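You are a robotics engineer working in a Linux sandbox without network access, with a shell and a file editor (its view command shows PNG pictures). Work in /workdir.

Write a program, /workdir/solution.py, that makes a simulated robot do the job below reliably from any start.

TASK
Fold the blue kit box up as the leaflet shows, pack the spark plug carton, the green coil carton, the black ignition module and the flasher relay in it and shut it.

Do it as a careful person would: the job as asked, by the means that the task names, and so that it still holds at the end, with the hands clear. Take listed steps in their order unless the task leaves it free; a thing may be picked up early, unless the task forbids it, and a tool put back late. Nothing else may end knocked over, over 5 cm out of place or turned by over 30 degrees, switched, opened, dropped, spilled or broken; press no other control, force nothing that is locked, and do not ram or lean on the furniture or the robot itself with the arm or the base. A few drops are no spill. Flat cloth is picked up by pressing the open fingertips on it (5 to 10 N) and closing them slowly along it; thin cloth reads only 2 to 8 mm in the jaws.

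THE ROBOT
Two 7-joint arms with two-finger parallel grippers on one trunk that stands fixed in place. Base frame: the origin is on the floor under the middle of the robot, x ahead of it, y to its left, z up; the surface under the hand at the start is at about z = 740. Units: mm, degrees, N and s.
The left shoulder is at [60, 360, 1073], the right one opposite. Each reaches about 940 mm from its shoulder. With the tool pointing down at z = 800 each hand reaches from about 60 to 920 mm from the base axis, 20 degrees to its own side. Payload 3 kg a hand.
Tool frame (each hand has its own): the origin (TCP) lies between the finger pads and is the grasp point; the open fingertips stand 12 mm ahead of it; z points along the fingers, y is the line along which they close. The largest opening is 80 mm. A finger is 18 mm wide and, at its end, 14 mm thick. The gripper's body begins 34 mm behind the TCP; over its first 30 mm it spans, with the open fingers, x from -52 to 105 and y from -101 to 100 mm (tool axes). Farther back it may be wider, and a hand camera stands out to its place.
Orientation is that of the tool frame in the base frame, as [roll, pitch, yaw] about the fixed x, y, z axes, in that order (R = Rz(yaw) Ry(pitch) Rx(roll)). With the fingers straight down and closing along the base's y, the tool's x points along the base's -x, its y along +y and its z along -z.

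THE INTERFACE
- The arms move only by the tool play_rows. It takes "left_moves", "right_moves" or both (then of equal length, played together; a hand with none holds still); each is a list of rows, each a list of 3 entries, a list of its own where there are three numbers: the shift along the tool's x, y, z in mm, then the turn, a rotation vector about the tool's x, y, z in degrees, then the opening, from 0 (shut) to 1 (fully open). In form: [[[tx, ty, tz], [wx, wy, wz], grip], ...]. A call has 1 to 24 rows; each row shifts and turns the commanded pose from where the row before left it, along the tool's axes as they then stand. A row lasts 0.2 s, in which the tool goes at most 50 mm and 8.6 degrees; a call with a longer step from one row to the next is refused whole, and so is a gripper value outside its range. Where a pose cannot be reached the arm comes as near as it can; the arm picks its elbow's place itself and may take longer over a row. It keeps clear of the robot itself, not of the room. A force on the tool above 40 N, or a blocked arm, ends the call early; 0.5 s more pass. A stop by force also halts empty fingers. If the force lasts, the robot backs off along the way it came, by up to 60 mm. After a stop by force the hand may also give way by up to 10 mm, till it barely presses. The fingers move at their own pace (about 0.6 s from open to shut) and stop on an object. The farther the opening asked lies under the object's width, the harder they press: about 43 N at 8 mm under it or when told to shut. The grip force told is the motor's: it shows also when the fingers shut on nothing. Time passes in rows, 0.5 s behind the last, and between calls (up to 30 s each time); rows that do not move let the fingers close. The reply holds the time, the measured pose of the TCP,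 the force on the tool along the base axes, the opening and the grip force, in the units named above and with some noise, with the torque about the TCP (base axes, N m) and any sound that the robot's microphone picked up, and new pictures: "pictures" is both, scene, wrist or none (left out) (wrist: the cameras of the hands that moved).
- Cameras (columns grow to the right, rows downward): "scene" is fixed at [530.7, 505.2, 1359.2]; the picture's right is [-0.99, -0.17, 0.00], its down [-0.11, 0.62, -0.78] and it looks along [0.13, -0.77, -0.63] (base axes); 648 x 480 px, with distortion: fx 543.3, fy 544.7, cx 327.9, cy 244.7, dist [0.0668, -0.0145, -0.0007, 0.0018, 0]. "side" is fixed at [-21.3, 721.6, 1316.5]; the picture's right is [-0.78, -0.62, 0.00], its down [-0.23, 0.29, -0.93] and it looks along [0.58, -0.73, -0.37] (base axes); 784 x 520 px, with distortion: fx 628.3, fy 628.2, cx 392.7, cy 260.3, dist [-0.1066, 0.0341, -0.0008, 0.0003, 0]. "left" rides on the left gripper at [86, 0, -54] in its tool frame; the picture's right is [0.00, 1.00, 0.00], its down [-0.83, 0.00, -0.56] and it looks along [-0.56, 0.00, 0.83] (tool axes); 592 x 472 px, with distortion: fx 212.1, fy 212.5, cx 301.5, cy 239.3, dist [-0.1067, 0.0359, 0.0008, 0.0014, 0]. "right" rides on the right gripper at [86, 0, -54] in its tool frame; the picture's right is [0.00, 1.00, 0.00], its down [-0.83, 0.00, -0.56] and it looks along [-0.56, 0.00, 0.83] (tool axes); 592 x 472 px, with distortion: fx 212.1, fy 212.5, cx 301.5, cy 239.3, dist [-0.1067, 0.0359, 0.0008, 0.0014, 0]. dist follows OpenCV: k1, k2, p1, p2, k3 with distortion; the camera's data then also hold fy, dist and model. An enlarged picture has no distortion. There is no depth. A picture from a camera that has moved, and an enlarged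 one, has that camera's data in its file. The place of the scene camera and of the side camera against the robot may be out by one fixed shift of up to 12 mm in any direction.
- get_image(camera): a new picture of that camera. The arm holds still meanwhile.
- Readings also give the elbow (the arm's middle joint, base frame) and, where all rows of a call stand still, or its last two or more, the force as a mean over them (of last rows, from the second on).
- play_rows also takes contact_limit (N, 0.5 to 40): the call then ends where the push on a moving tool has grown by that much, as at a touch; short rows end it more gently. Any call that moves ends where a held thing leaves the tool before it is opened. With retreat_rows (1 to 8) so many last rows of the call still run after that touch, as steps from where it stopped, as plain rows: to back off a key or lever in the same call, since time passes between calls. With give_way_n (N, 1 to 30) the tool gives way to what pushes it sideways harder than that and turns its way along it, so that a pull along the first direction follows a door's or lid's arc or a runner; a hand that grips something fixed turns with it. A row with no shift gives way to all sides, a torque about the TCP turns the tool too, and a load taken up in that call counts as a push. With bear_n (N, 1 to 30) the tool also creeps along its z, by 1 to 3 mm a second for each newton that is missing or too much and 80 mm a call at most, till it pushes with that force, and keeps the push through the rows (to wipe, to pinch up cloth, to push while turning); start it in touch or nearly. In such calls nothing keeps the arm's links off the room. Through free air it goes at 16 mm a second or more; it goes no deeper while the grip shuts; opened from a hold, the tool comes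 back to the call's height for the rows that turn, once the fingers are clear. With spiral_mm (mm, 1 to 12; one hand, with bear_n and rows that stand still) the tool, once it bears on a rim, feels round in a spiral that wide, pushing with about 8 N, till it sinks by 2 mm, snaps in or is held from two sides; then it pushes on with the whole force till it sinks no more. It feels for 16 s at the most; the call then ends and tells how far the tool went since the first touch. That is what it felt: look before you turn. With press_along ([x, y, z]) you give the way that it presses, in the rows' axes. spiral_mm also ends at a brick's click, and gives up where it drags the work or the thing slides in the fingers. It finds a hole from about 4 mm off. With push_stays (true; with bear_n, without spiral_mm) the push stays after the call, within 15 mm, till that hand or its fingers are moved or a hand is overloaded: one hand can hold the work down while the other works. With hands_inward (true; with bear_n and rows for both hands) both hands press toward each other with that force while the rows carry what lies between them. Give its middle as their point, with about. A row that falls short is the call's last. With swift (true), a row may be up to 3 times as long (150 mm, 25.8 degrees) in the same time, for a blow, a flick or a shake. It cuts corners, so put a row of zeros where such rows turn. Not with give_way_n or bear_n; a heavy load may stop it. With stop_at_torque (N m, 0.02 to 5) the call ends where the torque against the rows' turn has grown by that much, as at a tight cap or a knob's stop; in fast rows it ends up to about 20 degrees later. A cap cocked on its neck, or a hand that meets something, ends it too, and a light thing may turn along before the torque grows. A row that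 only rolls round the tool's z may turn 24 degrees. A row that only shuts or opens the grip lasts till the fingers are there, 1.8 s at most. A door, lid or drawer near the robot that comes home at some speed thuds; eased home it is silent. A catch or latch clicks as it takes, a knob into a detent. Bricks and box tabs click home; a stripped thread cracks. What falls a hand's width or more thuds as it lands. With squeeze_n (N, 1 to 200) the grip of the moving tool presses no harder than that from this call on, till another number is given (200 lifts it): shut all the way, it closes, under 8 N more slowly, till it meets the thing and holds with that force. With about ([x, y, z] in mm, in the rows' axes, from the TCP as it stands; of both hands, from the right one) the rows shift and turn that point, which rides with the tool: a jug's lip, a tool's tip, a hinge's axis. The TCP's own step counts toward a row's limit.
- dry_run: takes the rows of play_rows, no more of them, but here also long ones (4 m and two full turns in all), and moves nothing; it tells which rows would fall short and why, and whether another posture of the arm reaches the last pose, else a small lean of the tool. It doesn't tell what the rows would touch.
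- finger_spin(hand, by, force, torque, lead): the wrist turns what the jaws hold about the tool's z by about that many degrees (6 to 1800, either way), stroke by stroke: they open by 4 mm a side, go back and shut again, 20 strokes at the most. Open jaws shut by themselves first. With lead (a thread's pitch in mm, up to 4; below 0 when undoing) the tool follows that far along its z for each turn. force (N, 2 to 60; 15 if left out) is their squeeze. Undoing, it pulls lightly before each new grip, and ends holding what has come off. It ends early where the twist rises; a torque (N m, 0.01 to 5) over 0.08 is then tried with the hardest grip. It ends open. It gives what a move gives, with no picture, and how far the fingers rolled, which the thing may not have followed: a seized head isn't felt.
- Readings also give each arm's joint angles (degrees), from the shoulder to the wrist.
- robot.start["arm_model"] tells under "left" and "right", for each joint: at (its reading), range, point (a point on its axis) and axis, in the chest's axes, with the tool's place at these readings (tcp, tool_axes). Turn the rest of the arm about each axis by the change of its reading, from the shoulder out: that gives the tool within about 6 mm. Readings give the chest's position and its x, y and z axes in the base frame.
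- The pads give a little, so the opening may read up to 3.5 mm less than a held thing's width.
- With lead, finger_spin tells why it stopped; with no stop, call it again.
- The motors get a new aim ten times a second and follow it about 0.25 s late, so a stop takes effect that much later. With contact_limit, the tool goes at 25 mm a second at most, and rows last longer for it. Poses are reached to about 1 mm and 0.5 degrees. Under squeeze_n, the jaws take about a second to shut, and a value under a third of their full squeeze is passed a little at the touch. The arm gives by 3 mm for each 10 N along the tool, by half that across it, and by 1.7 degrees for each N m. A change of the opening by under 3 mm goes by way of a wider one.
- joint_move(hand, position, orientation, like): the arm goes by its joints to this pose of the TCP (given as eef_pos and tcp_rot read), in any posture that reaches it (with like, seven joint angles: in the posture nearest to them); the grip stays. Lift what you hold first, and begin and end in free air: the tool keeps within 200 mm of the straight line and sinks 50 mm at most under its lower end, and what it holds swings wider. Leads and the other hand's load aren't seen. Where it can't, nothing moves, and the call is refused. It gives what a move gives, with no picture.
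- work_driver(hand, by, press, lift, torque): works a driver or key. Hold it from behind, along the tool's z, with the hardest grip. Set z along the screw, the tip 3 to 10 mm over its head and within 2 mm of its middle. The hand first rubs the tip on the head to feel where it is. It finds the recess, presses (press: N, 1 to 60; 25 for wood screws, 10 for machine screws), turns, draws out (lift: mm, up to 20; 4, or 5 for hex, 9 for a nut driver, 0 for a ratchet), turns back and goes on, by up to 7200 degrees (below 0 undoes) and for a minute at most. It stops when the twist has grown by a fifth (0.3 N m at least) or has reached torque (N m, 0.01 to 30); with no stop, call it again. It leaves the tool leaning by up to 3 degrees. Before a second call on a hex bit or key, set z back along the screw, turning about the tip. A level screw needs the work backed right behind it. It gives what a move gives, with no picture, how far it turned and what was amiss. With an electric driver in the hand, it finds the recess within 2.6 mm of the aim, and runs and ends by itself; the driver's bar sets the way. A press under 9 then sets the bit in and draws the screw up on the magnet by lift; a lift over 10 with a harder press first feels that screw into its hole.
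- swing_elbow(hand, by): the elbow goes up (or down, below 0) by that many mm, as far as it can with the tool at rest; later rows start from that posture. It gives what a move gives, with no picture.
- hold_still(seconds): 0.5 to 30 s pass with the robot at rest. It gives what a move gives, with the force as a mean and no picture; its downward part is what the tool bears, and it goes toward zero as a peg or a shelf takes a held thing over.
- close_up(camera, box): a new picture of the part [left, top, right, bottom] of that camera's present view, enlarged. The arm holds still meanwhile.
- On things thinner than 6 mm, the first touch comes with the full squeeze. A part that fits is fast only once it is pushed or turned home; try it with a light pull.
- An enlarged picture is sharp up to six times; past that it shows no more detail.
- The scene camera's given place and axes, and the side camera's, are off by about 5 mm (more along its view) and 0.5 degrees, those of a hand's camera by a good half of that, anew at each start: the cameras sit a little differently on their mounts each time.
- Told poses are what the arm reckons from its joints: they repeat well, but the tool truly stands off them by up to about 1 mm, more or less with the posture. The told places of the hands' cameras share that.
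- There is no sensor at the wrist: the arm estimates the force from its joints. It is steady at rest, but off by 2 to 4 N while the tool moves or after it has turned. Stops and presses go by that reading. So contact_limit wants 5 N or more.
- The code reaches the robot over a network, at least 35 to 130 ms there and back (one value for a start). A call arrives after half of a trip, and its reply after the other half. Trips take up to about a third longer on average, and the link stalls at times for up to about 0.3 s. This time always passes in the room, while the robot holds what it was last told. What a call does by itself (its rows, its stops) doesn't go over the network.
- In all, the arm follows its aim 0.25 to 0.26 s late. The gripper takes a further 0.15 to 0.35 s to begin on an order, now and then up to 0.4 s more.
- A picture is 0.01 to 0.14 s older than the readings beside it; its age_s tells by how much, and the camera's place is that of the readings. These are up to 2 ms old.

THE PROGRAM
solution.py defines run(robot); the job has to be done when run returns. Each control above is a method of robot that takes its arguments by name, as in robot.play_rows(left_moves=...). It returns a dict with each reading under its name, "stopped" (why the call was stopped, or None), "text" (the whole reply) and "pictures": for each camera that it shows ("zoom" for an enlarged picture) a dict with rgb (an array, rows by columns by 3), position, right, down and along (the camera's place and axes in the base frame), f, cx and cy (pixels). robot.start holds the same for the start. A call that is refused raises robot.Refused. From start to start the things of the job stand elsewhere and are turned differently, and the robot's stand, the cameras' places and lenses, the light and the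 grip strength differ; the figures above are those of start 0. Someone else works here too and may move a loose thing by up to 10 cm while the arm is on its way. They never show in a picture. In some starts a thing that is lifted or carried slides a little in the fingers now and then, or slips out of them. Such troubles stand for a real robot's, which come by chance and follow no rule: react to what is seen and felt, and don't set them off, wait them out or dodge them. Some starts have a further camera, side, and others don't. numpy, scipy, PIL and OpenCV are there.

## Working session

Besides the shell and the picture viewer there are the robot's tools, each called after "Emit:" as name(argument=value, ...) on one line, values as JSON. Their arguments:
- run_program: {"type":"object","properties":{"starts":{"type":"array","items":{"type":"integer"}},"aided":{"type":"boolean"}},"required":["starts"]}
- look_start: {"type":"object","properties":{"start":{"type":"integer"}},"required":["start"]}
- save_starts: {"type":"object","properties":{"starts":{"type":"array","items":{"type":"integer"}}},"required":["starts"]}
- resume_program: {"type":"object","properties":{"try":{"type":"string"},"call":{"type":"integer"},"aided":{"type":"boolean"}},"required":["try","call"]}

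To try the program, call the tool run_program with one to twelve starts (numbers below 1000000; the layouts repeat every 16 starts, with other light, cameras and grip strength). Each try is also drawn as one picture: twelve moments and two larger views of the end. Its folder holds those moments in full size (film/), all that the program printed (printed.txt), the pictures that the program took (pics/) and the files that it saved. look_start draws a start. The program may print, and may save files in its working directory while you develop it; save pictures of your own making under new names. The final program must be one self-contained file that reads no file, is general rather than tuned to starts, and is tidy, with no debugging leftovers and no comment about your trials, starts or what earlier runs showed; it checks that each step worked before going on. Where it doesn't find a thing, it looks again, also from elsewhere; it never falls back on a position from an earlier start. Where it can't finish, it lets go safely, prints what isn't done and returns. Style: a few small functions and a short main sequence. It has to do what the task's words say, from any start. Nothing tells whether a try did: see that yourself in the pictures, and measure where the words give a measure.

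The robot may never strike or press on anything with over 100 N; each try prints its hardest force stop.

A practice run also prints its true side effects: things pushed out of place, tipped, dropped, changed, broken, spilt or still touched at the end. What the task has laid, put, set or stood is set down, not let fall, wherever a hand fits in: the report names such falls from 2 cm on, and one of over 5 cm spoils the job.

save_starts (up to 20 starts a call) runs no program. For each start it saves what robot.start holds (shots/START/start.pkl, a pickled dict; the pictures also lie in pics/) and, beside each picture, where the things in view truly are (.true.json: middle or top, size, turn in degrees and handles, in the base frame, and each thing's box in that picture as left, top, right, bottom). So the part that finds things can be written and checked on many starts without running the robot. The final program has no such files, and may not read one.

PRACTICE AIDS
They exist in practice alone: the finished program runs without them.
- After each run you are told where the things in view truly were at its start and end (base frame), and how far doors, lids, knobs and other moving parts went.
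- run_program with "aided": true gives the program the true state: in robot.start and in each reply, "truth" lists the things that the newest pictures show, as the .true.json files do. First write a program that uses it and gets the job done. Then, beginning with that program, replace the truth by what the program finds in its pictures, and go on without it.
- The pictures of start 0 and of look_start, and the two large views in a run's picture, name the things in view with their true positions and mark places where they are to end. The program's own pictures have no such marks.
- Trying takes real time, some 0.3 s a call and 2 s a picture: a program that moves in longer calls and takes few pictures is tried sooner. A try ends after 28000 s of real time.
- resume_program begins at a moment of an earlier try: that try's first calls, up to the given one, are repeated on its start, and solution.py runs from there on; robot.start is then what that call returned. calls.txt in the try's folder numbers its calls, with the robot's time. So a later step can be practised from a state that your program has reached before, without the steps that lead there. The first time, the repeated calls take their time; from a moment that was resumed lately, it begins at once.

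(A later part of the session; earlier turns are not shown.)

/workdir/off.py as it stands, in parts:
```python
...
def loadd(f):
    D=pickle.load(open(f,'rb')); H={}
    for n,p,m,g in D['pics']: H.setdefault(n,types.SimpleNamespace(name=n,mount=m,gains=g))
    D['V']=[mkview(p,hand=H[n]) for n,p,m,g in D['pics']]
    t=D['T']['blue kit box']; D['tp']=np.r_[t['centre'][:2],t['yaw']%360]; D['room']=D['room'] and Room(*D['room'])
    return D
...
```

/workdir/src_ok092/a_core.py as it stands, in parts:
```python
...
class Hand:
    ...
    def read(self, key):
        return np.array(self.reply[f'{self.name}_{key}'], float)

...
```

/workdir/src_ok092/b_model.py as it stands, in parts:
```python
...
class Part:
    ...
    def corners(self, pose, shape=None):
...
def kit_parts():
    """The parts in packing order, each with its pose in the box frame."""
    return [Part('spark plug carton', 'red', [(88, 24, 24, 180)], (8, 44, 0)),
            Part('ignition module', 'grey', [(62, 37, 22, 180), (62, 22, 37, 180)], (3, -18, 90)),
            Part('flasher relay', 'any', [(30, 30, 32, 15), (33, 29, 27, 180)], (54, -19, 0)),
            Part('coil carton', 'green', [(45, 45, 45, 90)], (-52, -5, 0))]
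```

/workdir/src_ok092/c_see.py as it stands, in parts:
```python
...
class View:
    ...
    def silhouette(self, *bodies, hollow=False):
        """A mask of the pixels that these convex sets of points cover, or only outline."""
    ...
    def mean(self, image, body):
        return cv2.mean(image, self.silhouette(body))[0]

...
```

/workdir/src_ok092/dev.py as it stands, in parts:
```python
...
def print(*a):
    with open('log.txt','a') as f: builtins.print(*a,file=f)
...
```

```bash
cd /workdir && cat src/d_handle.py src/f_main.py
```

```text
# ---------------------------------------------------------------- keeping track

class Cell:
    """The two hands and all that is known of the table."""

    def __init__(self, robot):
        self.robot = robot
        self.left, self.right = self.hands = Hand(robot, 'left'), Hand(robot, 'right')
        self.box, self.parts, self.room = Box(WORK_POSE), kit_parts(), None

    def loose(self):
        return [part for part in self.parts if part.pose is None or not self.box.holds(part.rim(part.pose), -6)]


def astray(box, view):
    """Does much of the box's supposed outline lie on bare table, or much blue round about it?"""
    rims, cover = box.rims(view.eye), view.silhouette(*box.panels(view.eye))
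    bare = (view.sample(view.maps['wood'], rims) > 0.5) & (view.edge_distance(rims) < -5)
    ring = cv2.dilate(cover, np.ones((25, 25))) - cv2.dilate(cover, np.ones((19, 19)))
    return bare.mean() > 0.07 or cv2.mean(view.maps['card'], ring)[0] > 0.18


def track(box, views, *creases):
    """Bring the box's pose and the named creases up to date.

    If that fails and there are views from both sides, search for the box, and at last doubt every crease.
    """
    known, fallbacks = box.angles, [(True, creases), (True, [*PANELS][1:])] if len(views) > 1 else []
    for search, names in [(False, creases), *fallbacks]:
        seen = Box(box.pose, dict(known))
        if search:
            search_box(seen, views)
        fit_box(seen, views, (8, 4, 1.5) if search else (4, 1.5))
        scan_creases(seen, views, names)
        fit_box(seen, views, (2, 1))
        if not any(astray(seen, view) for view in views):
            box.pose = seen.pose
            return known.update({name: seen.angles[name] for name in names})
    raise Trouble('the box does not look as expected')


def look(box, hand, lookout, *creases):
    way = box.at(*lookout, gap=JAW)
    hand.travel(way, 90)
    hand.move(way)
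    track(box, [View(hand)], *creases)


def withdraw(cell, lookouts=LOOKOUTS[0]):
    """Raise both hands to where their cameras see the whole table."""
    play({hand: hand.route(Way(np.array([*place, TABLE + 260]), tool(-X, 8), JAW), 110)
          for hand, place in zip(cell.hands, lookouts)}, roaming=True)


def survey(cell):
    """Find the box and the loose parts; from other places too if need be."""
    missing = set(cell.loose())
    for lookouts in LOOKOUTS:
        withdraw(cell, lookouts)
        views = [View(hand) for hand in cell.hands]
        with suppress(Trouble):
            cell.room = cell.room or find_room(views)
            track(cell.box, views)
            missing -= find_parts(cell, views, missing)
            if not missing:
                return None if lookouts is LOOKOUTS[0] else withdraw(cell)
    raise Trouble('cannot make out the ' + (' or the '.join(part.name for part in missing) or 'box'))


# ---------------------------------------------------------------- handling the parts

def hand_blocks(gap):
    """Opposite corners, in tool axes, of the blocks that make up a hand."""
    blocks = [((-26, -104, -130), (26, 104, -34)), ((-53, -20, -88), (-26, 20, -44)), ((78, -18, -88), (112, 18, -48)),
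              ((26, -8, -105), (80, 8, -70)), ((-50, -50, -260), (50, 50, -130))]
    for sign, (half, thick, start, end) in product((1, -1), ((14, 26, -34, -6), (9, 14, -6, TIP))):
        blocks.append(((-half, sign * gap / 2, start), (half, sign * (gap / 2 + thick), end)))
    return np.sort(blocks, axis=1)


def other_rims(cell, part):
    return np.concatenate([other.rim(other.pose) for other in cell.parts if other is not part])


def is_free(cell, way, part):
    """Is there room at this waypoint for a hand that is after the given part?"""
    room, blocks = cell.room, hand_blocks(way.gap)
    x, y, z = (np.array([corner for block in blocks for corner in product(*block.T)]) @ way.axes.T + way.place).T
    at_easel = (x > room.easel + 0.25 * (z - TABLE) - 5) & (y > room.easel_from) & (y < room.easel_to)
    if at_easel.any() or y.min() < room.wall + 7 or z.min() < TABLE + 3:
        return False
    rims = cell.box.rims(way.place)
    points = np.concatenate([rims[rims[:, 2] > TABLE + 8] - 3 * Z, other_rims(cell, part)])
    points = ((points - way.place) @ way.axes)[:, None]
    return not ((points > blocks[:, 0] - 4) & (points < blocks[:, 1] + 4)).all(2).any()


def hand_for(cell, y):
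    return cell.left if y > -150 else cell.right


def first_possible(cell, hand, part, choices):
    """Of (cost, waypoint) pairs, the cheapest waypoint that is free and in reach."""
    ways = (way for _, way in sorted(choices, key=lambda choice: choice[0]))
    return next((way for way in ways if is_free(cell, way, part) and hand.reaches(way)), None)


def plan_grasp(cell, hand, part, square):
    """A square grasp is upright and straight across the part's width, as the box's walls demand."""
    length, width, height, symmetry = part.shape
    place = np.r_[part.pose[:2], TABLE + max(22, height - 11)]
    leans, skews = ([0], [0]) if square else ((0, -10, 10, -20, 20, -30), (0, -15, 15, -30, 30))
    choices = []
    for lean, skew, heading in product(leans, skews, range(0, 360, symmetry if square else min(symmetry, 90))):
        span = width if heading % symmetry == 0 else length
        axes = tool(np.r_[polar(1, part.pose[2] + heading + skew), 0], lean)
        cost = abs(lean) + 1.5 * abs(skew) + span - width + hand.strain(axes) / 10
        choices += [(cost - margin, Way(place, axes, span + margin + abs(skew) / 3)) for margin in (24, 12)]
    return first_possible(cell, hand, part, [choice for choice in choices if choice[1].gap <= JAW])


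def pick(cell, hand, part, square):
    """Look at the part from close above until it stays where it was seen, then grip it."""
    settled = False
    for _ in range(5):
        grasp = plan_grasp(cell, hand, part, square)
        if grasp is None:
            raise Trouble(f'no room to grip the {part.name}')
        hand.travel(grasp, 120)
        if settled:
            break
        before = part.pose
        nearby = [other for other in cell.loose() if np.linalg.norm((other.pose - before)[:2]) < 200]
        if part not in find_parts(cell, [View(hand)], nearby):
            raise Trouble(f'the {part.name} is not where it was')
        settled = np.linalg.norm((part.pose - before)[:2]) < 12
    hand.move(Way(grasp.place + 30 * Z, step=20))
    if hand.move(grasp._replace(step=4), contact_limit=8):
        raise Trouble(f'the fingers met something beside the {part.name}')
    hand.grip(0, squeeze=35)
    if not part.shape[1] - 5 < hand.read('width') < (part.shape[1] + 7 if square else grasp.gap - 3):
        hand.grip(grasp.gap)
        raise Trouble(f'the {part.name} is not properly in the jaws')
    hand.laden = True


def held_at(hand, part, x, y, heading, floor=0):
    """The waypoint, with the camera's side turned to that heading, at which a part that has just been gripped rests at x, y."""
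    spin = turn(Z, heading - 180 - hand.roll(hand.axes))
    place = spin @ (hand.place - [*part.pose[:2], 0]) + [x, y, floor]
    return Way(place, spin @ hand.axes, min(JAW, hand.read('width') + 7))


def carried_pose(hand, part, way):
    """Where a part that has just been gripped will be when the hand is at the waypoint."""
    place = way.axes @ hand.axes.T @ ([*part.pose[:2], 0] - hand.place) + way.place
    return np.r_[place[:2], part.pose[2] + hand.roll(way.axes) - hand.roll(hand.axes)]


def clearance(cell, part, way):
    """How high the part has to be lifted to pass over what lies on its way."""
    points = np.concatenate([cell.box.rims(way.place), other_rims(cell, part)])
    distances = cdist(points[:, :2], np.linspace(part.pose[:2], way.place[:2], 30)).min(1)
    under_hand = 45 * (distances > 60) * (way.axes[2, 2] < -0.99)
    return np.max((points[:, 2] - under_hand)[distances < 140], initial=TABLE) - TABLE + 14


def put(cell, hand, part, way):
    """Carry the gripped part to the waypoint, lower it until it rests and let go."""
    if way is None:
        raise Trouble(f'no room to set the {part.name} down')
    lift, pose = clearance(cell, part, way), carried_pose(hand, part, way)
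    hand.move(Way(hand.place + lift * Z, step=15))
    hand.travel(way._replace(gap=0), hand.place[2] - TABLE)
    hand.move(Way(way.place + min(lift, 60) * Z, step=25))
    hand.move(Way(way.place + 8 * Z, step=5), Way(way.place - Z, step=2.5), contact_limit=6)
    hand.grip(way.gap)
    hand.laden, part.pose = False, pose
    hand.rise(110)


def work_zone(box):
    """A map, 1 mm to the cell, of where the card and the hands will sweep the table."""
    goal = Box(WORK_POSE)
    areas = [goal.point(np.c_[trapezium(half, start, half, end), [0] * 4])
             for half, start, end in ((175, -190, 378), (35, -262, 0), (253, 225, 290))]
    for share in np.linspace(0, 2, 41):
        areas.append(Box(on_the_way(box, min(share, 1), max(share - 1, 0)), box.angles).rims(2 * TABLE * Z))
    zone = np.zeros((1400, 1100), np.uint8)
    for area in areas:
        cv2.fillConvexPoly(zone, cv2.convexHull(np.int32(area[:, :2] + (0, 900))), 1)
    return cv2.dilate(zone, np.ones((19, 19)))


def in_zone(zone, points):
    return map_coordinates(zone, (points[:, 1] + 900, points[:, 0]), order=0).any()


def parking_place(cell, hand, part):
    """The nearest waypoint that leaves the gripped part out of the way, with room for a square grasp."""
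    zone, others, choices = cv2.dilate(work_zone(cell.box), np.ones((17, 17))), other_rims(cell, part)[:, :2], []
    for x, y, heading in product(range(530, 800, 15), range(-640, 260, 10), (90, 180, 270)):
        if zone[y + 900, x] or hand is not hand_for(cell, y) or np.hypot(x - 60, y - 360 * hand.side) > 755:
            continue
        way = held_at(hand, part, x, y, heading)
        rim = part.rim(carried_pose(hand, part, way))
        if in_zone(zone, rim) or not cell.room.on_table(rim, 12).all() or cdist(rim[:, :2], others).min() < 50:
            continue
        if is_free(cell, Way(way.place - 8 * Y + 8 * X, tool(np.r_[polar(1, heading), 0]), way.gap + 12), part):
            choices.append((np.linalg.norm(way.place - hand.place) + hand.strain(way.axes) / 3, way))
    return first_possible(cell, hand, part, choices)


def packing_place(cell, hand, part):
    """The waypoint that leaves the gripped part in the box, as near its own slot as there is room."""
    box, others, choices = cell.box, other_rims(cell, part)[:, :2], []
    for dx, dy, spin in product(range(-120, 121, 6), range(-90, 91, 6), (0, 90, 180, 270)):
        x, y, _ = box.point((part.slot[0] + dx, part.slot[1] + dy, 0))
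        if box.holds(np.array([[x, y, 0]]), 18):
            way = held_at(hand, part, x, y, box.pose[2] + part.slot[2] + spin, CARD)
            rim = part.rim(carried_pose(hand, part, way))
            if box.holds(rim, 6) and cdist([*rim[:, :2], (x, y)], others).min() > 6:
                choices.append((np.hypot(dx, dy) + spin % 180 / 3 + hand.strain(way.axes) / 100, way))
    return first_possible(cell, hand, part, choices)


def drag(hand, way, shift, force):
    """Press on something flat and slide it over the table."""
    hand.travel(way, 70)
    hand.move(Way(way.place + 18 * Z), Way(way.place + 3 * Z, step=8))
    hand.press(force)
    hand.move(Way(hand.place + np.r_[shift, 0], step=8), bear_n=force, press_along=(hand.axes.T @ -Z).tolist())
    hand.rise(70)


def pull_out(cell, hand, part):
    """Slide a part that no grasp can reach toward the middle of the table."""
    top = np.r_[part.pose[:2], TABLE + part.shape[2] + 2]
    choices = []
    for heading, lean in product((0, 180), (0, -10, 10, -20, 20, -30)):
        axes = tool(np.r_[polar(1, part.pose[2] + heading + 90), 0], lean)
        choices.append((abs(lean), Way(top - axes @ (9 * np.sign(lean), 0, TIP), axes, 25)))
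    way = first_possible(cell, hand, part, choices)
    if way is None:
        raise Trouble(f'cannot get at the {part.name}')
    across = way.axes[:2, 0] / np.linalg.norm(way.axes[:2, 0])
    drag(hand, way, 40 * across * np.sign(across @ (WORK_AREA - part.pose[:2])), 5)


def can_grasp(cell, part, square=False):
    return plan_grasp(cell, hand_for(cell, part.pose[1]), part, square) is not None


def relocate(cell, part, packing=False):
    """Bring a part one move nearer to being parked, or packed."""
    hand = hand_for(cell, part.pose[1])
    if packing and can_grasp(cell, part, square=True):
        pick(cell, hand, part, square=True)
        put(cell, hand, part, packing_place(cell, hand, part))
    elif can_grasp(cell, part):
        pick(cell, hand, part, square=False)
        put(cell, hand, part, parking_place(cell, hand, part))
    else:
        pull_out(cell, hand, part)
    survey(cell)


def clear_table(cell):
    """Move the loose parts out of the way of the folding."""
    for _ in range(8):
        zone = work_zone(cell.box)
        parts = [part for part in cell.loose() if in_zone(zone, part.rim(part.pose))]
        if not parts:
            return
        relocate(cell, max(parts, key=lambda part: (can_grasp(cell, part), part.shape[2])))
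    raise Trouble('parts still lie in the way')


# ---------------------------------------------------------------- placing the box

def on_the_way(box, slid, turned):
    """The box's pose once these shares of the shift and of the turn to the work pose are made; it swerves round the easel."""
    degrees = wrap(WORK_POSE[2] - box.pose[2])
    middle = box.point(MIDDLE) + slid * misplacement(box) - abs(degrees) / 5 * np.sin(np.pi * turned) * X
    yaw = box.pose[2] + turned * degrees
    return np.r_[(middle - turn(Z, yaw) @ MIDDLE)[:2], yaw]


def misplacement(box):
    return Box(WORK_POSE).point(MIDDLE) - box.point(MIDDLE)


def slide_blank(cell):
    """Slide the flat blank to where both hands reach it."""
    box = cell.box
    for _ in range(6):
        clear_table(cell)
        shift = misplacement(box)[:2]
        if np.linalg.norm(shift) < 25:
            return
        drag(cell.right, Way(box.point(MIDDLE) + (TIP + CARD) * Z, tool(-X), JAW), DRAG_GAIN * shift, 7)
        box.pose[:2] += shift
        survey(cell)
    raise Trouble('the blank will not slide into place')


def square_up(cell):
    """Take the box by an upright side and bring it to the work pose."""
    box, hand = cell.box, cell.right
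    for _ in range(4):
        clear_table(cell)
        degrees = wrap(WORK_POSE[2] - box.pose[2])
        if abs(degrees) < 5 and np.linalg.norm(misplacement(box)) < 18:
            return
        end = max(SIDES, key=lambda end: box.angles[f'{end} side'])
        outward, upward = polar(40, box.angles[f'{end} side'])
        point, axes = (SIDES[end] * (86 + outward), 0, upward), tool(Y if degrees > 0 else -Y)
        ways = [Box(on_the_way(box, share, share)).at(point, axes, 0 * Z, step=10) for share in np.linspace(0, 1, 13)]
        hand.travel(ways[0]._replace(gap=30), 90)
        hand.move(ways[0])
        hand.grip(0)
        hand.move(*ways, swing=4)
        hand.grip(30)
        box.pose = np.array(WORK_POSE, float)
        survey(cell)
    raise Trouble('the box will not turn into place')


def calibrate(cell):
    """Learn how each camera sits on its hand from three views of the flat blank."""
    for hand in cell.hands:
        views = []
        for camera_side, y, height in ((Y, 90, 110), (X, 40, 190), (-Y, -30, 110)):
            hand.travel(Box(WORK_POSE).at((0, y, height), tool(camera_side)))
            views.append(View(hand))
        withdraw(cell)
        fit_mount(hand, cell.box, views)
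        if any(astray(cell.box, view) for view in views):
            hand.mount = np.zeros(6)
            raise Trouble('the views of the blank do not agree')


# ---------------------------------------------------------------- the job

STEPS = {'sliding the blank into reach': slide_blank, 'calibrating the cameras': calibrate, 'folding the sides': fold_sides,
         'folding the front ears': fold_front_ears, 'locking the front wall': fold_front, 'folding the back ears': fold_back_ears,
         'folding the wings and the flap': fold_wings_and_flap, 'raising the back wall': fold_back_wall,
         'packing the parts': pack, 'shutting the lid': shut_lid}


def let_go(cell):
    """Set down what a hand holds, and lift both hands clear."""
    for hand in cell.hands:
        with suppress(Trouble, cell.robot.Refused):
            if hand.laden and hand.read('width') > 10:
                hand.move(Way(np.r_[hand.place[:2], TABLE + TIP + 3], step=4), contact_limit=6)
            if hand.gap < 10:
                hand.grip(min(JAW, hand.read('width') + 8))
            hand.laden = False
            hand.move(Way(hand.place + 60 * Z, step=10))


def attempt(cell, step):
    """Look the table over and do a step; after trouble, let go and begin it again."""
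    for tries_left in (3, 2, 1, 0):
        try:
            survey(cell)
            if cell.box.angles['far side'] > 70 and cell.box.angles['back wall'] < 15:
                square_up(cell)
            return step(cell)
        except (Trouble, cell.robot.Refused):
            let_go(cell)
            if not tries_left:
                raise


def run(robot):
    cell = Cell(robot)
    for done, step in enumerate(STEPS.values()):
        try:
            attempt(cell, step)
        except (Trouble, robot.Refused) as trouble:
            print(f'Stopped: {trouble}. Not done: {", ".join(list(STEPS)[done:])}.')
            break
    with suppress(Trouble, robot.Refused):
        withdraw(cell)
```

```bash
cd /workdir && cat src/e_fold.py
```

```text
# ---------------------------------------------------------------- folding

FROM_BACK, FROM_FRONT = tool(Y, 22), tool(-Y, 22)  # leaning apart keeps the two forearms clear of each other
FRONT_LOOKOUT = (0, -130, 130), FROM_FRONT
LID_CREASES = 'back wall', 'lid', 'flap'


def hold(box, hand, point, axes, force):
    """Press the box down with open fingers, so that it stays put while the other hand works."""
    touch = box.at(point, axes, (9, 0, TIP), JAW, 5)
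    hand.travel(touch)
    hand.move(Way(touch.place + 15 * Z), touch)
    hand.press(force)


def leading_edge(axes, out):
    """The lower edge of the shut fingers' end that faces against the direction out, in tool axes."""
    corners = np.array([(x, y, TIP) for x in (-9, 9) for y in (-14, 14)])
    for direction in (out, Z):
        along = corners @ axes.T @ direction
        corners = corners[along < along.min() + 0.1]
    return corners.mean(0)


def fingertip(box, name, offset, axes):
    """A maker of waypoints for the fingers' leading edge, given as (outward, upward) from a panel's crease."""
    panel = PANELS[name]
    contact = leading_edge(axes, panel.out)
    return lambda outward, upward, step=40: box.at((panel.hinge + outward) * panel.out + upward * Z + offset, axes, contact, 0, step)


def prise(hand, tip, length, arc):
    """Press the fingertips against the edge of a flat panel and take it up along an arc."""
    hand.travel(tip(length + 7, 62), 75)
    hand.move(tip(length + 7, 20), tip(length + 6, 4, 8), tip(length + 6, -1.5, 2), tip(length - 6, -1.5, 2.5), Way(), squeeze_n=200)
    hand.move(*[tip(*point, 4) for point in arc])
    hand.move(tip(length + 4, arc[-1][1], 12))


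def fold_up(cell, name, offset, lifting, pushing, end, seconds):
    """Fold a panel that lies on the table, and hold it bent past its goal, since the card springs back."""
    box, hand, panel = cell.box, cell.right, PANELS[name]
    length = max(np.dot(panel.outline, panel.out[:2])) - panel.hinge
    tip = fingertip(box, name, offset, pushing)
    if box.angles[name] < 14:
        prise(hand, fingertip(box, name, offset, lifting), length, [polar(length - 6, angle) for angle in range(0, 53, 4)])
    else:
        hand.travel(tip(length + 6, 62), 75)
    under = [tip(u + 0.5, max(5, v - 8), 6) for u, v in (polar(length - 2, angle) for angle in range(14, 90, 6))]
    over = [tip(*polar(length - 11, angle) + polar(CARD / 2, angle - 90) + (0, CARD / 2)) for angle in np.linspace(92, end, 10)]
    hand.move(tip(length + 6, 6, 12), *under, *over)
    if seconds:
        cell.robot.hold_still(seconds=seconds)
    hand.move(*over[::-2], tip(30, length - 7), tip(30, 62))


def pinch_ear(cell, name):
    """Pinch a front ear and swing it far into the tray; pushed, it would tip its side over and jam."""
    box, hand, sign = cell.box, cell.left, SIDES[name.split()[0]]

    def pinch(angle, gap=0):
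        spin = turn(Z, -sign * angle)
        return box.at((86.5 * sign, -72, 36) - 45 * spin @ Y, spin @ tool(-Y), gap=gap, step=20)
    start = box.angles[name]
    hand.travel(pinch(start, 40), 85)
    hand.move(pinch(start, 40))
    hand.grip(0, squeeze=20)
    hand.move(*map(pinch, np.linspace(start, 154, 22)))
    cell.robot.hold_still(seconds=8)
    hand.move(*map(pinch, np.linspace(154, 88, 10)))
    hand.grip(24)


def push_ear(cell, name):
    """Push a back ear round the end of its side, far into the tray."""
    hand, panel, outside = cell.right, PANELS[name], SIDES[name.split()[0]] * X

    def tip(angle, above=0, step=10):
        (cos, sin), crease = polar(1, angle), 86 * outside + panel.hinge * panel.out + (36 + above) * Z
        along, normal = cos * panel.out - sin * outside, cos * outside + sin * panel.out
        return cell.box.at(crease + 44 * along + normal * (CARD / 2 + np.abs(normal) @ (14, 9, 0)), FROM_BACK, gap=0, step=step)
    hand.travel(tip(-32), 85)
    hand.move(tip(-32, step=20), *[tip(angle) for angle in np.linspace(-20, 154, 17)])
    cell.robot.hold_still(seconds=12)
    hand.move(tip(130), tip(105), tip(80), tip(80, 35, 20))


def fold_until(cell, hand, name, least, lookout, fold, *details):
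    """Fold a panel until the hand's camera, from the lookout, finds it standing at the least angle."""
    box = cell.box
    watched = [name] + [child for child, panel in PANELS.items() if panel.parent == name]
    for tries_left in (2, 1, 0):
        look(box, hand, lookout, *watched)
        if box.angles[name] >= least:
            return
        if tries_left:
            fold(cell, name, *details)
            box.angles[name] = least + 8
    raise Trouble(f'the {name} does not stand')


def fold_side(cell, name):
    """The tray is alike at both ends, so this also works on a blank that lies the wrong way round."""
    facing = -np.sign(cell.box.axes()[0, 0])
    axes = tool(facing * Y, 22)
    if cell.box.angles[name] < 80:
        hold(cell.box, cell.left, facing * (9 * X - 108 * Y), tool(facing * X), 27)
        lookout = 70 * PANELS[name].out + (0, 120 * facing, 130), axes
        fold_until(cell, cell.right, name, 80, lookout, fold_up, 54 * facing * Y, axes, axes, 159, 15)


def fold_sides(cell):
    first, second = sorted(SIDES, key=lambda end: cell.box.point(SIDES[end] * X)[0])
    fold_side(cell, f'{first} side')
    survey(cell)
    square_up(cell)
    fold_side(cell, f'{second} side')


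def fold_front_ears(cell):
    hold(cell.box, cell.right, (0, 178, 0), FROM_BACK, 25)
    for end in SIDES:
        fold_until(cell, cell.left, f'{end} front ear', 75, ((0, -60, 110), FROM_FRONT), pinch_ear)


def roll_point(wall, roll, reach):
    """(outward, upward) of a point on the inner wall, with the front wall and the roll beyond it at these angles."""
    return polar(52, wall) + polar(reach, wall + roll)


def roll_front(box, hand):
    """One finger raises the front wall and rolls the inner wall over the ears; then the jaws draw the two together."""
    def finger(outward, upward, step=6, gap=30, tilt=0):
        spin = turn(X, tilt)
        return box.at((-18, -74.5, 0) + spin @ (0, -outward, upward), spin @ tool(X), (0, -gap / 2 - 14, TIP), gap, step)
    raising = (15, 0), (17, 14), (22, 28), (30, 30), (40, 30), (50, 30), (60, 30)
    rolling = (70, 30), (80, 30), (90, 30), (90, 50), (90, 70), (90, 90)
    if box.angles['wall top'] + box.angles['inner wall'] < 75:
        hand.travel(finger(118, 70), 85)
        hand.move(finger(115, 12, 40), *[finger(*roll_point(wall, roll, 54) - (0, 12)) for wall, roll in raising],
                  *[finger(*roll_point(wall, roll, 40) + (0, (roll - 30) / 15)) for wall, roll in rolling])
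    else:  # rolled before and sprung back: the jaws straddle it and rock it upright
        hand.travel(finger(-52, 85, gap=46, tilt=40), 110)
        hand.move(finger(-52, 85, 40, 46, 40), *[finger(-52, 46, 6, 46, tilt) for tilt in (40, 30, 20, 10)], finger(-57, 46, 3, 46))
    hand.move(finger(-41, 40, 1.5), finger(-41, 26, 4))
    for gap in (24, 18, 13, 8):
        with suppress(Slip):
            hand.move(finger(-12.5 - gap, 26, 4, gap), *[Way()] * 4, squeeze_n=200)


def seat_tabs(box, hand):
    """Pinch the double wall ever lower until its tabs stand over their slots, then press them in with the palm."""
    for height in (26, 19, 11):
        hand.grip(20)
        hand.undrift()
        hand.move(box.at((-18, -70.5, height), tool(X), step=4))
        with suppress(Slip):
            hand.grip(0)
    with suppress(Slip):
        hand.grip(0, squeeze=4)
        hand.press(20)
    hand.move(Way(hand.place + 20 * Z, gap=20, step=5), squeeze_n=200)


def fold_front(cell):
    box, hand = cell.box, cell.left
    creases = 'front wall', 'wall top', 'inner wall'
    hold(box, cell.right, (61, 113, 0), tool(X), 25)
    look(box, hand, FRONT_LOOKOUT, *creases)
    folded = sum(box.angles[name] for name in creases)
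    if folded < 20:
        arc = [roll_point(*angles, 51.5) for angles in ((1, 6), (3, 14), (7, 20), (12, 22), (20, 22), (28, 20), (36, 18), (44, 16))]
        prise(hand, fingertip(box, 'front wall', -12 * X, tool(-Y, -4)), 109.5, arc)
    if folded < 245:
        roll_front(box, hand)
    else:
        hand.travel(box.at((-18, -70.5, 26), tool(X), gap=20), 85)
    box.angles.update(dict.fromkeys(creases, 90))
    cell.right.rise(40)
    for _ in range(3):
        if hand.clicks < 2:
            seat_tabs(box, hand)
    withdraw(cell)
    look(box, hand, FRONT_LOOKOUT, *creases)
    if hand.clicks < 2 or box.angles['front wall'] < 80:
        raise Trouble('the tabs have not clicked into their slots')


def hold_front_wall(cell):
    look(cell.box, cell.left, FRONT_LOOKOUT)
    hold(cell.box, cell.left, (0, -78, 53), tool(-Y, 30), 12)


def fold_back_ears(cell):
    hold_front_wall(cell)
    for end in SIDES:
        fold_until(cell, cell.right, f'{end} back ear', 80, ((0, 80, 110), FROM_BACK), push_ear)


def fold_wings_and_flap(cell):
    """The flap is only creased lightly: its spring against the front wall is what keeps the lid shut."""
    lookout = (0, 260, 110), FROM_BACK
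    hold(cell.box, cell.left, (0, 139, 0), FROM_FRONT, 25)
    for end in SIDES:
        fold_until(cell, cell.right, f'{end} wing', 85, lookout, fold_up, 241 * Y, FROM_BACK, FROM_BACK, 156, 12)
    fold_until(cell, cell.right, 'flap', 34, lookout, fold_up, 0, tool(Y), tool(Y, 8), 92, 0)


def lid_point(wall, lid, reach):
    """A point on the lid's middle line, with the back wall and the lid at these angles."""
    return np.r_[0, (74.5, CARD / 2) + polar(52.5, wall) + polar(reach, wall + lid)]


def fold_back_wall(cell):
    """Swing the lid up by its flap, which bends the back wall's crease and leaves the lid's own straight."""
    box, hand = cell.box, cell.right

    def pinch(wall, flap, gap=0, reach=35):
        point = lid_point(wall, 0, 142) + np.r_[0, polar(reach, wall + flap)]
        return box.at(point, turn(X, wall + flap - 90) @ tool(X), 0 * Z, gap, 10)
    hold_front_wall(cell)
    start = box.angles['back wall']
    hand.travel(pinch(start, 68, 52, 105))
    hand.move(pinch(start, 68, 52))
    hand.grip(0, squeeze=20)
    hand.move(*[pinch(wall, 68 - wall / 2) for wall in np.linspace(start, 90, 10)])
    cell.robot.hold_still(seconds=10)
    hand.move(*[pinch(wall, 45) for wall in (75, 65, 55, 45)])
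    hand.grip(48)
    hand.move(pinch(45, 45, 48, 75))
    box.angles['back wall'] = 35
    look(box, hand, ((30, 220, 245), tool(X)), *LID_CREASES)
    if box.angles['back wall'] < 25:
        raise Trouble('the back wall is not creased')


# ---------------------------------------------------------------- packing and shutting

def pack(cell):
    for _ in range(14):
        if cell.loose():
            relocate(cell, cell.loose()[0], packing=True)
    cell.left.travel(cell.box.at((0, -10, 170), tool(-Y, -10)))
    view = View(cell.left)
    for part in cell.parts:
        if part in cell.loose() or view.mean(view.maps['any'], part.corners(part.pose)) < 0.35:
            part.pose = None
            raise Trouble(f'the {part.name} is not in the box')
    cell.parts = []


def on_lid(box, wall, lid, reach=92, step=8):
    """The waypoint at which the shut fingers touch the lid's outer face."""
    axes, normal = tool(Y, 28), np.r_[0, polar(1, wall + lid - 90)]
    return box.at(lid_point(wall, lid, reach) + normal * (CARD / 2 + 9 * abs(normal @ axes[:, 0])), axes, gap=0, step=step)


def astride(box, lid, off=0, step=4):
    """The waypoint with one finger on the lid and the other behind the back wall, where it keeps the box from sliding."""
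    return box.at((0, 75 + off, 45 + off), turn(X, lid - 96) @ tool(X), (0, -JAW / 2, TIP), JAW, step)


def on_flap(box, lid, flap, reach, step=6):
    """The waypoint that puts the open fingers' ends on the flap, with the lid and the flap at these angles."""
    return box.at(lid_point(90, lid, 142) + np.r_[0, polar(reach, 90 + lid + flap)], tool(-Y, 42), (-9, 0, TIP), JAW, step)


def swing_lid(cell):
    """Push the back wall upright ahead of the lid's own crease, so that the wings pass over the ears."""
    box, hand = cell.box, cell.right
    if box.angles['lid'] < 20:
        stages = [(wall, 0, 145 - wall / 5.5) for wall in range(24, 86, 12)] + [(88, 0, 96), (90, 15, 95), (90, 30, 94)]
    else:  # shut before and sprung open
        stages = (25, 25, 95), (35, 38, 90), (49, 48, 90), (80, 50, 90)
    hold_front_wall(cell)
    hand.travel(on_lid(box, 22, 0, 168), 200)
    hand.move(on_lid(box, 22, 0, 168, 40), *[on_lid(box, *stage) for stage in stages], squeeze_n=200)
    box.angles.update({'back wall': 80, 'lid': 50})


def tuck_flap(box, left, right):
    """The right hand lowers the lid while the left, stroking up the flap, tucks it in behind the front wall."""
    aside = on_flap(box, 62, 53, 110, 40)
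    left.travel(aside, 85)
    left.move(aside)
    right.move(on_lid(box, 90, 50), on_lid(box, 90, 62))
    left.move(on_flap(box, 62, 15, 70, 40), *[on_flap(box, 62, *point) for point in ((15, 36), (33, 34), (50, 30))])
    right.move(on_lid(box, 90, 50), on_lid(box, 75, 0, step=30), astride(box, 45, 20, 30), astride(box, 45), astride(box, 62))
    left.move(*[on_flap(box, 62, *point) for point in ((72, 28.5), (87, 27), (100, 26))])
    for lid in range(63, 76, 3):
        play({left: [on_flap(box, lid, 80 + lid / 3, 36 - lid / 6, 9)], right: [astride(box, lid)]})
    left.move(on_flap(box, 75, 70, 27), aside)


def shut_lid(cell):
    box, hand = cell.box, cell.right
    swing_lid(cell)
    tuck_flap(box, cell.left, hand)
    hand.move(*[astride(box, lid, step=2) for lid in (80, 85, 90)])
    cell.robot.hold_still(seconds=15)
    box.angles.update(dict.fromkeys(LID_CREASES, 88))
    hand.move(astride(box, 70, 5), astride(box, 50, 40, 10), astride(box, 60, 110, 30))
    cell.robot.hold_still(seconds=8)
    hand.rise(250)
    look(box, hand, ((170, 0, 130), tool(X, 15)), *LID_CREASES)
    if box.angles['back wall'] + box.angles['lid'] < 174:
        raise Trouble('the lid has sprung open')
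```

```bash
cd /workdir && cat src/dev.py mk off.py t8.py t11.py t7.py ls_ lf; ls runs | tail -12
```

```text
# ======== dev harness
import pickle, builtins, os, time, traceback
np.set_printoptions(precision=1,suppress=True,linewidth=250)
def print(*a):
    with open('log.txt','a') as f: builtins.print(*a,file=f)
SHORT={n:''.join(w[0] for w in n.split()).upper() if ' ' in n else n for n in PANELS}; SHORT.update({'far wing':'FWG','near wing':'NWG'})
class Spy:
    def __init__(s,r): s.r=r; s.start={'arm_model':AM,**r.start}; s.Refused=r.Refused; s.T={}; s.fresh={}; s.n=0; s.t=r.start['t']; s.pics=[]; s.verbose=False; s.note(r.start)
    def note(s,r):
        tr=r.get('truth') or []
        if isinstance(tr,dict): tr=tr.get('things',tr)
        for t in tr:
            n=t['name'].replace('blue kit box ','').replace('right ','near ').replace('left ','far ').replace('lid ','').replace('black ','').replace('green ',''); s.T[n]=s.fresh[n]=t
    def __getattr__(s,k):
        def call(**kw):
            s.n+=1
            try: r=getattr(s.r,k)(**kw)
            except s.Refused as e: print('    REFUSED #%d'%s.n,k,str(e)[:200]); raise
            if k=='get_image': s.note(r); s.pics.append((s.n,kw['camera'],r['pictures'][kw['camera']]))
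            elif k!='dry_run':
                s.t=r['t']; s.fresh={}
                ex=[l[:150] for l in r['text'].split('\n') if not l.startswith(('t:','left_','right_','chest','left joints','right joints','stops so'))]
                hs=[h for h in ('left','right') if h+'_moves' in kw]
                F=max([np.linalg.norm(r[h+'_ft_force']) for h in hs]+[0])
                if r['stopped'] and 'contact_limit' not in kw or [e for e in ex if 'push stays' not in e and 'bear' not in e and 'as was asked' not in e] or (F>13 and 'bear_n' not in kw) or s.verbose: print('    #%d t=%.0f'%(s.n,s.t),r['stopped'] and r['stopped'][:50],ex[:3],*['%s %s F%s w%.1f'%(h[0],np.array(r[h+'_eef_pos']),np.array(r[h+'_ft_force']),r[h+'_width']) for h in hs])
                g=gap_between(r['left_joint angles'],r['right_joint angles']); door=r['right_elbow'][1]+412
                with open('arms.txt','a') as f: builtins.print(s.n,'%.0f %s'%g,'door %.0f'%door,k[0],*[np.int32(r[h+k]) for h in ('left_','right_') for k in ('eef_pos','elbow','joint angles')],file=f)
                if g[0]<15 or door<15: print('    CLOSE #%d %.0f %s door %.0f'%(s.n,*g,door))
            return r
        return call
def spy(name,after):
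    f=globals()[name]
    def g(*a,**k):
        try: r=f(*a,**k)
        except Trouble: after(None,*a,**k); raise
        after(r,*a,**k); return r
    globals()[name]=g
def dump(kind,views,**k):
    pickle.dump(dict(kind=kind,pics=[(v.hand.name,v.picture,v.hand.mount,v.hand.gains) for v in views],T=dict(SPY.T),fresh=set(SPY.fresh),room=CELL.room and tuple(CELL.room),**k),open('d%04d_%s.pkl'%(SPY.n,kind),'wb'))
_track=track
def track(box,views,*creases):
    dump('box',views,pose=box.pose,angles=dict(box.angles),creases=creases)
    try: _track(box,views,*creases)
    finally:
        t=SPY.fresh.get('blue kit box'); e=t and np.r_[box.pose[:2]-t['centre'][:2],wrap(box.pose[2]-t['yaw'])]
        print('  #%d t=%.0f box'%(SPY.n,SPY.t),''.join(v.hand.name[0] for v in views),box.pose,'err',e,' '.join('%s=%.0f%s'%(SHORT[n],a,'/%.0f'%SPY.fresh[n]['now'] if n in SPY.fresh else '') for n,a in box.angles.items() if abs(a)>3 or n in SPY.fresh and abs(SPY.fresh[n]['now'])>3))
_fp=find_parts
def find_parts(c,views,wanted):
    dump('parts',views,parts=[(p.pose,p.shape) for p in c.parts],wanted=[p.name for p in wanted])
    F=_fp(c,views,wanted); o=['NOT:'+p.name.split()[0] for p in wanted if p not in F and len(views)>1]
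    for p in F:
        t=SPY.fresh.get(p.name); o.append('%s%s%s%s'%(p.name.split()[0],np.int32(p.pose),'*'*p.shapes.index(p.shape),'e'+str(np.int32(np.round(np.r_[p.pose[:2]-t['centre'][:2],wrap(p.pose[2]-t['yaw'],p.shape[3])]))) if t else ''))
    print('  #%d parts'%SPY.n,' '.join(' '.join(o).split()).replace('[ ','[')); return F
spy('fit_mount',lambda r,h,b,v:(dump('mount',v,pose=b.pose),print('  mount',h.name,np.round(h.mount,2).tolist(),b.pose,SPY.T.get('blue kit box',{}).get('centre'),SPY.T.get('blue kit box',{}).get('yaw'))))
spy('pick',lambda r,c,h,p,square:print('  #%d pick'%SPY.n,p.name,h.name,h.place,'roll %.0f lean %.0f'%(h.roll(h.axes),-np.degrees(np.arcsin(h.axes[2,0]))),'w',h.read('width')))
spy('put',lambda r,c,h,p,w:print('  #%d put'%SPY.n,p.name,w and w.place))
spy('find_room',lambda r,v:print('  room',r and np.array(r)))
def state(c): return dict(box=(c.box.pose,c.box.angles),parts=[(p.pose,p.shape) for p in c.parts],room=c.room and tuple(c.room),hands=[(h.mount,h.gains,h.clicks) for h in c.hands])
def load(c,f):
    S=pickle.load(open(f,'rb')); c.box=Box(*S['box']); c.box.angles.setdefault('floor',0); c.room=Room(*S['room'])
    for p,q in zip(c.parts,S['parts']): p.pose,p.shape=q
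    for h,q in zip(c.hands,S['hands']): h.mount,h.gains,h.clicks=q
_ud=Hand.undrift
def ud(h):
    e=h.place-h.read('eef_pos'); _ud(h)
    if abs(e).max()>2: print('    drift #%d'%SPY.n,h.name[0],e)
Hand.undrift=ud
_lg=let_go
def let_go(c):
    import sys
    print('  TROUBLE #%d'%SPY.n,str(sys.exc_info()[1])[:150],[(f.name,f.lineno) for f in traceback.extract_tb(sys.exc_info()[2])][1:5]); _lg(c)
def run(robot):
    global SPY,CELL
    SPY=Spy(robot); SPY.Refused=robot.Refused; CELL=c=Cell(SPY); t0=time.time()
    try:
        if RESUME: load(c,RESUME)
        for i,step in list(enumerate(STEPS.values()))[FIRST:LAST]:
            print('STEP',i,step.__name__,'#%d t=%.0f real %.0f'%(SPY.n,SPY.t,time.time()-t0)); pickle.dump(state(c),open('state%d.pkl'%i,'wb'))
            SPY.verbose=i in VERBOSE
            def once(c):
                try: step(c)
                except Trouble as e: raise RuntimeError(e)
            attempt(c,step if TRIES>1 else once)
        print('END #%d t=%.0f real %.0f'%(SPY.n,SPY.t,time.time()-t0)); pickle.dump(state(c),open('state%d.pkl'%(i+1),'wb'))
        withdraw(c)
    except Exception as e: print('#%d'%SPY.n,''.join(traceback.format_exception(e.__context__ or e))[-500:]); SPY.get_image(camera='scene')
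#!/bin/bash
# mk FIRST LAST [resume_state] [tries] [verbose]
cd /workdir; cat src/[a-f]_*.py src/arms.py src/dev.py > solution.py
echo "FIRST,LAST,RESUME,TRIES,VERBOSE=${1:-0},${2:-99},'${3:+/workdir/runs/$3/state$1.pkl}',${4:-1},[$5]" >> solution.py; python3 -c "import solution"
import sys,glob,pickle,time,types
src=''.join(open(f).read() for f in sorted(glob.glob('/workdir/src/[a-e]_*.py')))
exec(compile(src,'all','exec'))
np.set_printoptions(precision=2,suppress=True,linewidth=200)
def mkview(pic,name='left',mount=None,hand=None):
    h=hand or types.SimpleNamespace(name=name,mount=np.zeros(6) if mount is None else mount)
    h.robot=types.SimpleNamespace(get_image=lambda camera:{'pictures':{camera:pic}})
    return View(h)
def tdict(*trs):
    T={}
    for tr in trs:
        if isinstance(tr,dict): tr=tr.get('things',tr)
        for t in tr: T[t['name'].replace('blue kit box ','').replace('right ','near ').replace('left ','far ').replace('lid ','').replace('black ','').replace('green ','')]=t
    return T
def overlay(v,box=None,parts=(),s=1):
    im=cv2.resize(v.picture['rgb'],None,fx=s,fy=s,interpolation=cv2.INTER_CUBIC)
    if box is not None:
        P=box.rims(v.eye)
        for q,d in zip(v.project(P),v.edge_distance(P)):
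            if abs(q).max()<2000: cv2.circle(im,tuple(np.int32(((q+.5)*s-.5)*16)),14,(0,255,0) if abs(d)<1 else (255,0,0) if d<0 else (255,255,0),-1,cv2.LINE_AA,4)
    for p in parts:
        if p.pose is not None: cv2.polylines(im,[cv2.convexHull(np.int32(np.clip((v.project(p.corners(p.pose))+.5)*s-.5,-3000,3000)*16))],True,(255,0,255),1,cv2.LINE_AA,4)
    return im
def save(ims,cols,f='pics/a.png'):
    ims=list(ims)+[ims[0]*0]*(-len(ims)%cols)
    cv2.imwrite(f,np.vstack([np.hstack(ims[i:i+cols]) for i in range(0,len(ims),cols)])[...,::-1])
def loadd(f):
    D=pickle.load(open(f,'rb')); H={}
    for n,p,m,g in D['pics']: H.setdefault(n,types.SimpleNamespace(name=n,mount=m,gains=g))
    D['V']=[mkview(p,hand=H[n]) for n,p,m,g in D['pics']]
    t=D['T']['blue kit box']; D['tp']=np.r_[t['centre'][:2],t['yaw']%360]; D['room']=D['room'] and Room(*D['room'])
    return D
import json
def loadp(f,H={}):
    p=json.load(open(f[:-3]+'json')); p['rgb']=cv2.imread(f)[...,::-1].copy(); n=f[:-4].split('_')[-1]
    return mkview(p,hand=H.setdefault((f.split('/pics')[0],n),types.SimpleNamespace(name=n,mount=np.zeros(6),gains=np.ones(3,np.float32))))
from t3 import *
from multiprocessing import Pool
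def one(f):
    try:
        D=loadd(f); c=cellof(D)
        W=[p for p in c.parts if p.name in D.get('wanted',[p.name])]
        F=find_parts(c,D['V'],W); o=[]
        for p in W:
            t=D['T'].get(p.name)
            if p in F and t: o.append((f[5:-10],p.name,len(D['V']),np.linalg.norm(p.pose[:2]-t['centre'][:2]),abs(wrap(p.pose[2]-t['yaw'],p.shape[3])),p.shapes.index(p.shape)))
            elif p not in F and len(D['V'])>1: o.append((f[5:-10],p.name,2,-1,0,0))
        return o
    except Exception as e: return []
if __name__=='__main__':
    cv2.setNumThreads(0)
    R=sum(Pool(4).map(one,sys.argv[1:]),[])
    for n in sorted({r[1] for r in R}):
        for k in (1,2):
            e=np.array([r[3:5] for r in R if r[1]==n and r[2]==k and r[3]>=0]); print(n,k,len(e),'median',np.median(e,0),'p90',np.percentile(e,90,0))
    print([(r[0],r[1][:5],r[2],round(r[3]),round(r[4]),r[5]) for r in R if r[3]<0 or r[3]>14 or r[4]>12 or r[5]])
exec(open('off.py').read())
d='runs/093_start106/pics/'
fs=sorted(glob.glob(d+'*_left.png')+glob.glob(d+'*_right.png'))[2:4]
room=find_room([loadp(f) for f in fs]); print(room)
ims=[]
for n in ('551','658','713','719','741','744'):
    v=loadp(d+n+'_left.png'); c=types.SimpleNamespace(room=room,parts=kit_parts())
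    F=find_parts(c,[v],c.parts[1:3]); print(n,[(p.name,p.pose) for p in F],v.hand.gains)
    a=overlay(v,None,c.parts); b=np.dstack([v.maps['any']*255,v.maps['grey']*255,v.clear*room.on_table(v.ground,4)*128]).astype(np.uint8)
    q=np.int32(np.clip(v.project(np.array([800,120,760.])),100,(490,370))); s=100 if n in('658','713','719') else 40
    if n=='658': q=(296,236); s=236
    ims+=[cv2.resize(i[q[1]-s:q[1]+s,q[0]-s:q[0]+s],(300,300),interpolation=cv2.INTER_NEAREST) for i in (a,b)]
save(ims,4)
exec(open('off.py').read())
ims=[]
for f in sys.argv[1:]:
    D=loadd(f); c=types.SimpleNamespace(room=D['room'],parts=kit_parts())
    A={k:(D['T'][k]['now'] if k in D['T'] else 0) for k in PANELS}; c.box=Box(D['tp'],A)
    for p,q in zip(c.parts,D['parts']): p.pose,p.shape=q
    W=[p for p in c.parts if p.name in D['wanted']]
    F=find_parts(c,D['V'],W)
    for p in W:
        t=D['T'].get(p.name); print(f[-26:-10],p.name,p in F,p.pose,p.shapes.index(p.shape),t and (t['centre'],t['yaw']))
    for v in D['V']:
        m=np.dstack([v.maps['any']*255,v.maps['grey']*255,v.maps['card']*128]).astype(np.uint8); m[~v.clear]//=3
        ims+=[overlay(v,None,c.parts,s=1.2),cv2.resize(m,None,fx=1.2,fy=1.2)]
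save(ims,2)
#!/bin/bash
# short summary of last run(s): troubles and last box line
n=${1:-$(ls /workdir/runs|tail -1|cut -c1-3)}; for d in /workdir/runs/${n}_*; do echo "== ${d##*/}" $(grep STEP $d/log.txt | awk '{printf "%s:%s ",$2,$4}') $(grep END $d/log.txt) clicks $(grep -o click $d/log.txt | wc -l) picks $(grep -c ' pick ' $d/log.txt); grep -E 'TROUBLE|REFUSED|Error|CLOSE #[0-9]+ (-|[0-7] )|door (-|[0-9]$)' $d/log.txt | sed -E 's/stopped in row [0-9]+//; s/the force on the tool passed its limit at//; s/\(the readings are from after the stop\)//; s/; the commanded pose is now the me[a-z ]*//; s/, [0-9]+\)//g; s/[(\x27]//g' | cut -c1-170; grep ' box ' $d/log.txt | tail -1 | grep -oE '(BW|lid|flap|NWG|FWG)=[^ ]*' | tr '\n' ' '; echo; done
#!/bin/bash
# lf RUNDIR FROM_REGEX NLINES [width]
grep -vE 'drift| parts |CLOSE #[0-9]+ 1[0-9]' /workdir/runs/$1/log.txt | awk "/$2/,0" | head -$3 | sed -E "s/ +/ /g; s/\[ /[/g; s/ (NS|FS|NFE|FFE|FW|WT|IW)=(8[5-9]|9[0-6])(\/(8[5-9]|9[0-6]))?\b//g; s/stopped in row [0-9]+ \([a-z ]*\): the force on the to[a-z]* //; s/the force on the tool passed its limit at//; s/\(the readings are from after the stop\)//; s/; the commanded pose is now the me[a-z ]*//" | cut -c1-${4:-190}
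092_start107
092_start109
092_start96
092_start97
093_start102
093_start103
093_start106
093_start108
093_start110
093_start111
093_start98
093_start99
```

```bash
cd /workdir && cat t3.py | head -20; cat > t12.py <<'E'
exec(open('off.py').read())
import random
fs=sorted(glob.glob('runs/09[12]*/d*_parts.pkl')); random.seed(1); random.shuffle(fs)
ims=[]
for f in fs[:70]:
    D=loadd(f)
    for v in D['V']:
        rgb=cv2.GaussianBlur(v.picture['rgb'].astype(np.float32),(0,0),0.6)+3; b=rgb@v.hand.gains
        for p in kit_parts()[1:3]:
            t=D['T'].get(p.name)
            if not t or p.name not in D['fresh']: continue
            m=(v.silhouette(p.corners(np.r_[t['centre'][:2],t['yaw']]))>0)&v.clear
            if m.sum()<60 or v.maps['any'][m].mean()<0.6: continue
            mm=m&(v.maps['any']>0)
            print(f[9:-10],p.name[:5],len(D['V']),m.sum(),np.percentile(b[mm],[10,30,50,70,90]),'grey %.2f'%v.maps['grey'][m].mean())
E
python3 t12.py | sort -k2,2 -k3,3 | awk 'NR%3==0'
```

```text
from off import *
def cellof(D):
    c=types.SimpleNamespace(parts=kit_parts(),room=D['room'])
    for p,q in zip(c.parts,D['parts']): p.pose,p.shape=q
    return c
def perr(c,F,T):
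    return ' '.join('%s%s%s'%(p.name.split()[0],'*'*p.shapes.index(p.shape),np.int32(np.round(np.r_[p.pose[:2]-T[p.name]['centre'][:2],wrap(p.pose[2]-T[p.name]['yaw'],p.shape[3])])) if p.name in T else '?') for p in c.parts if p in F)
if __name__=='__main__':
  for f in sys.argv[1:]:
    D=loadd(f); c=cellof(D)
    if f.endswith(('03_parts.pkl','04_parts.pkl','05_parts.pkl')): c.room=find_room(D['V'])
    t=time.time(); F=find_parts(c,D['V'],[p for p in c.parts if p.name in D.get('wanted',[p.name])]); print(f[5:],perr(c,F,D['T']),'%.1f'%(time.time()-t))
start100/d0562 flash 1 1640 [0.78 0.89 1.   1.09 1.32] grey 0.51
start104/d0605 flash 1 1491 [0.75 0.86 0.97 1.02 1.21] grey 0.53
start96/d0045 flash 1 2075 [0.67 0.87 0.95 1.21 1.59] grey 0.27
start100/d0176 flash 2 789 [0.97 1.14 1.26 1.44 1.77] grey 0.77
start100/d0355 flash 2 721 [0.95 1.13 1.24 1.43 1.74] grey 0.78
start100/d0532 flash 2 720 [0.95 1.14 1.26 1.44 1.75] grey 0.78
start101/d0066 flash 2 704 [0.99 1.21 1.34 1.47 1.79] grey 0.71
start101/d0136 flash 2 703 [0.98 1.21 1.32 1.47 1.82] grey 0.73
start101/d0656 flash 2 1400 [0.19 0.27 0.57 0.76 0.91] grey 0.35
start101/d0701 flash 2 1630 [0.29 0.38 0.56 1.17 1.44] grey 0.24
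start104/d0572 flash 2 368 [0.72 0.8  0.89 1.   1.13] grey 0.34
start104/d0659 flash 2 1584 [0.27 0.36 0.49 0.84 1.35] grey 0.40
start105/d0036 flash 2 684 [1.02 1.14 1.22 1.4  1.66] grey 0.66
start105/d0420 flash 2 688 [1.05 1.16 1.24 1.4  1.67] grey 0.74
start105/d0630 flash 2 1492 [0.21 0.29 0.4  0.79 0.97] grey 0.30
start107/d0126 flash 2 491 [0.72 0.82 0.93 1.01 1.22] grey 0.44
start109/d0063 flash 2 343 [0.6  0.71 0.76 0.86 0.98] grey 0.24
start96/d0010 flash 2 134 [0.57 0.68 0.72 0.75 0.82] grey 0.01
start96/d0036 flash 2 329 [0.63 0.72 0.79 0.92 1.09] grey 0.18
start96/d0105 flash 2 138 [0.59 0.71 0.78 0.8  0.91] grey 0.03
start97/d0010 flash 2 499 [0.68 0.77 1.03 1.09 1.23] grey 0.14
start97/d0127 flash 2 467 [0.71 0.82 0.94 1.02 1.27] grey 0.37
start97/d0537 flash 2 463 [0.69 0.81 0.93 1.   1.21] grey 0.38
start101/d0051 ignit 1 3753 [0.21 0.29 0.38 1.01 1.34] grey 0.61
start109/d0657 ignit 1 3524 [0.31 0.34 0.82 1.49 1.64] grey 0.77
start100/d0176 ignit 2 877 [0.2  0.34 0.77 1.1  1.3 ] grey 0.54
start100/d0355 ignit 2 839 [0.2  0.34 0.79 1.07 1.27] grey 0.53
start100/d0532 ignit 2 840 [0.21 0.34 0.76 1.06 1.28] grey 0.55
start101/d0010 ignit 2 1373 [0.33 0.4  1.1  1.53 1.77] grey 0.67
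start101/d0133 ignit 2 1226 [0.33 0.5  1.18 1.59 1.76] grey 0.69
start101/d0237 ignit 2 1293 [0.33 0.54 1.2  1.54 1.82] grey 0.70
start104/d0027 ignit 2 1606 [0.35 0.42 1.05 1.51 1.76] grey 0.69
start104/d0600 ignit 2 1889 [0.33 0.4  0.69 1.35 1.85] grey 0.66
start105/d0036 ignit 2 1149 [0.32 0.43 1.13 1.41 1.68] grey 0.61
start105/d0420 ignit 2 1155 [0.33 0.43 1.11 1.41 1.72] grey 0.63
start105/d0630 ignit 2 1786 [0.11 0.37 0.58 1.39 1.79] grey 0.57
start107/d0498 ignit 2 1956 [0.4  0.52 1.08 1.61 1.82] grey 0.82
start109/d0585 ignit 2 1170 [0.29 0.36 0.97 1.47 1.72] grey 0.67
start96/d0036 ignit 2 1792 [0.37 0.49 1.11 1.54 1.74] grey 0.69
start96/d0179 ignit 2 1199 [0.31 0.49 1.06 1.45 1.69] grey 0.58
start97/d0124 ignit 2 802 [0.21 0.37 0.78 1.19 1.55] grey 0.55
start97/d0454 ignit 2 768 [0.2  0.37 0.87 1.2  1.53] grey 0.58
```

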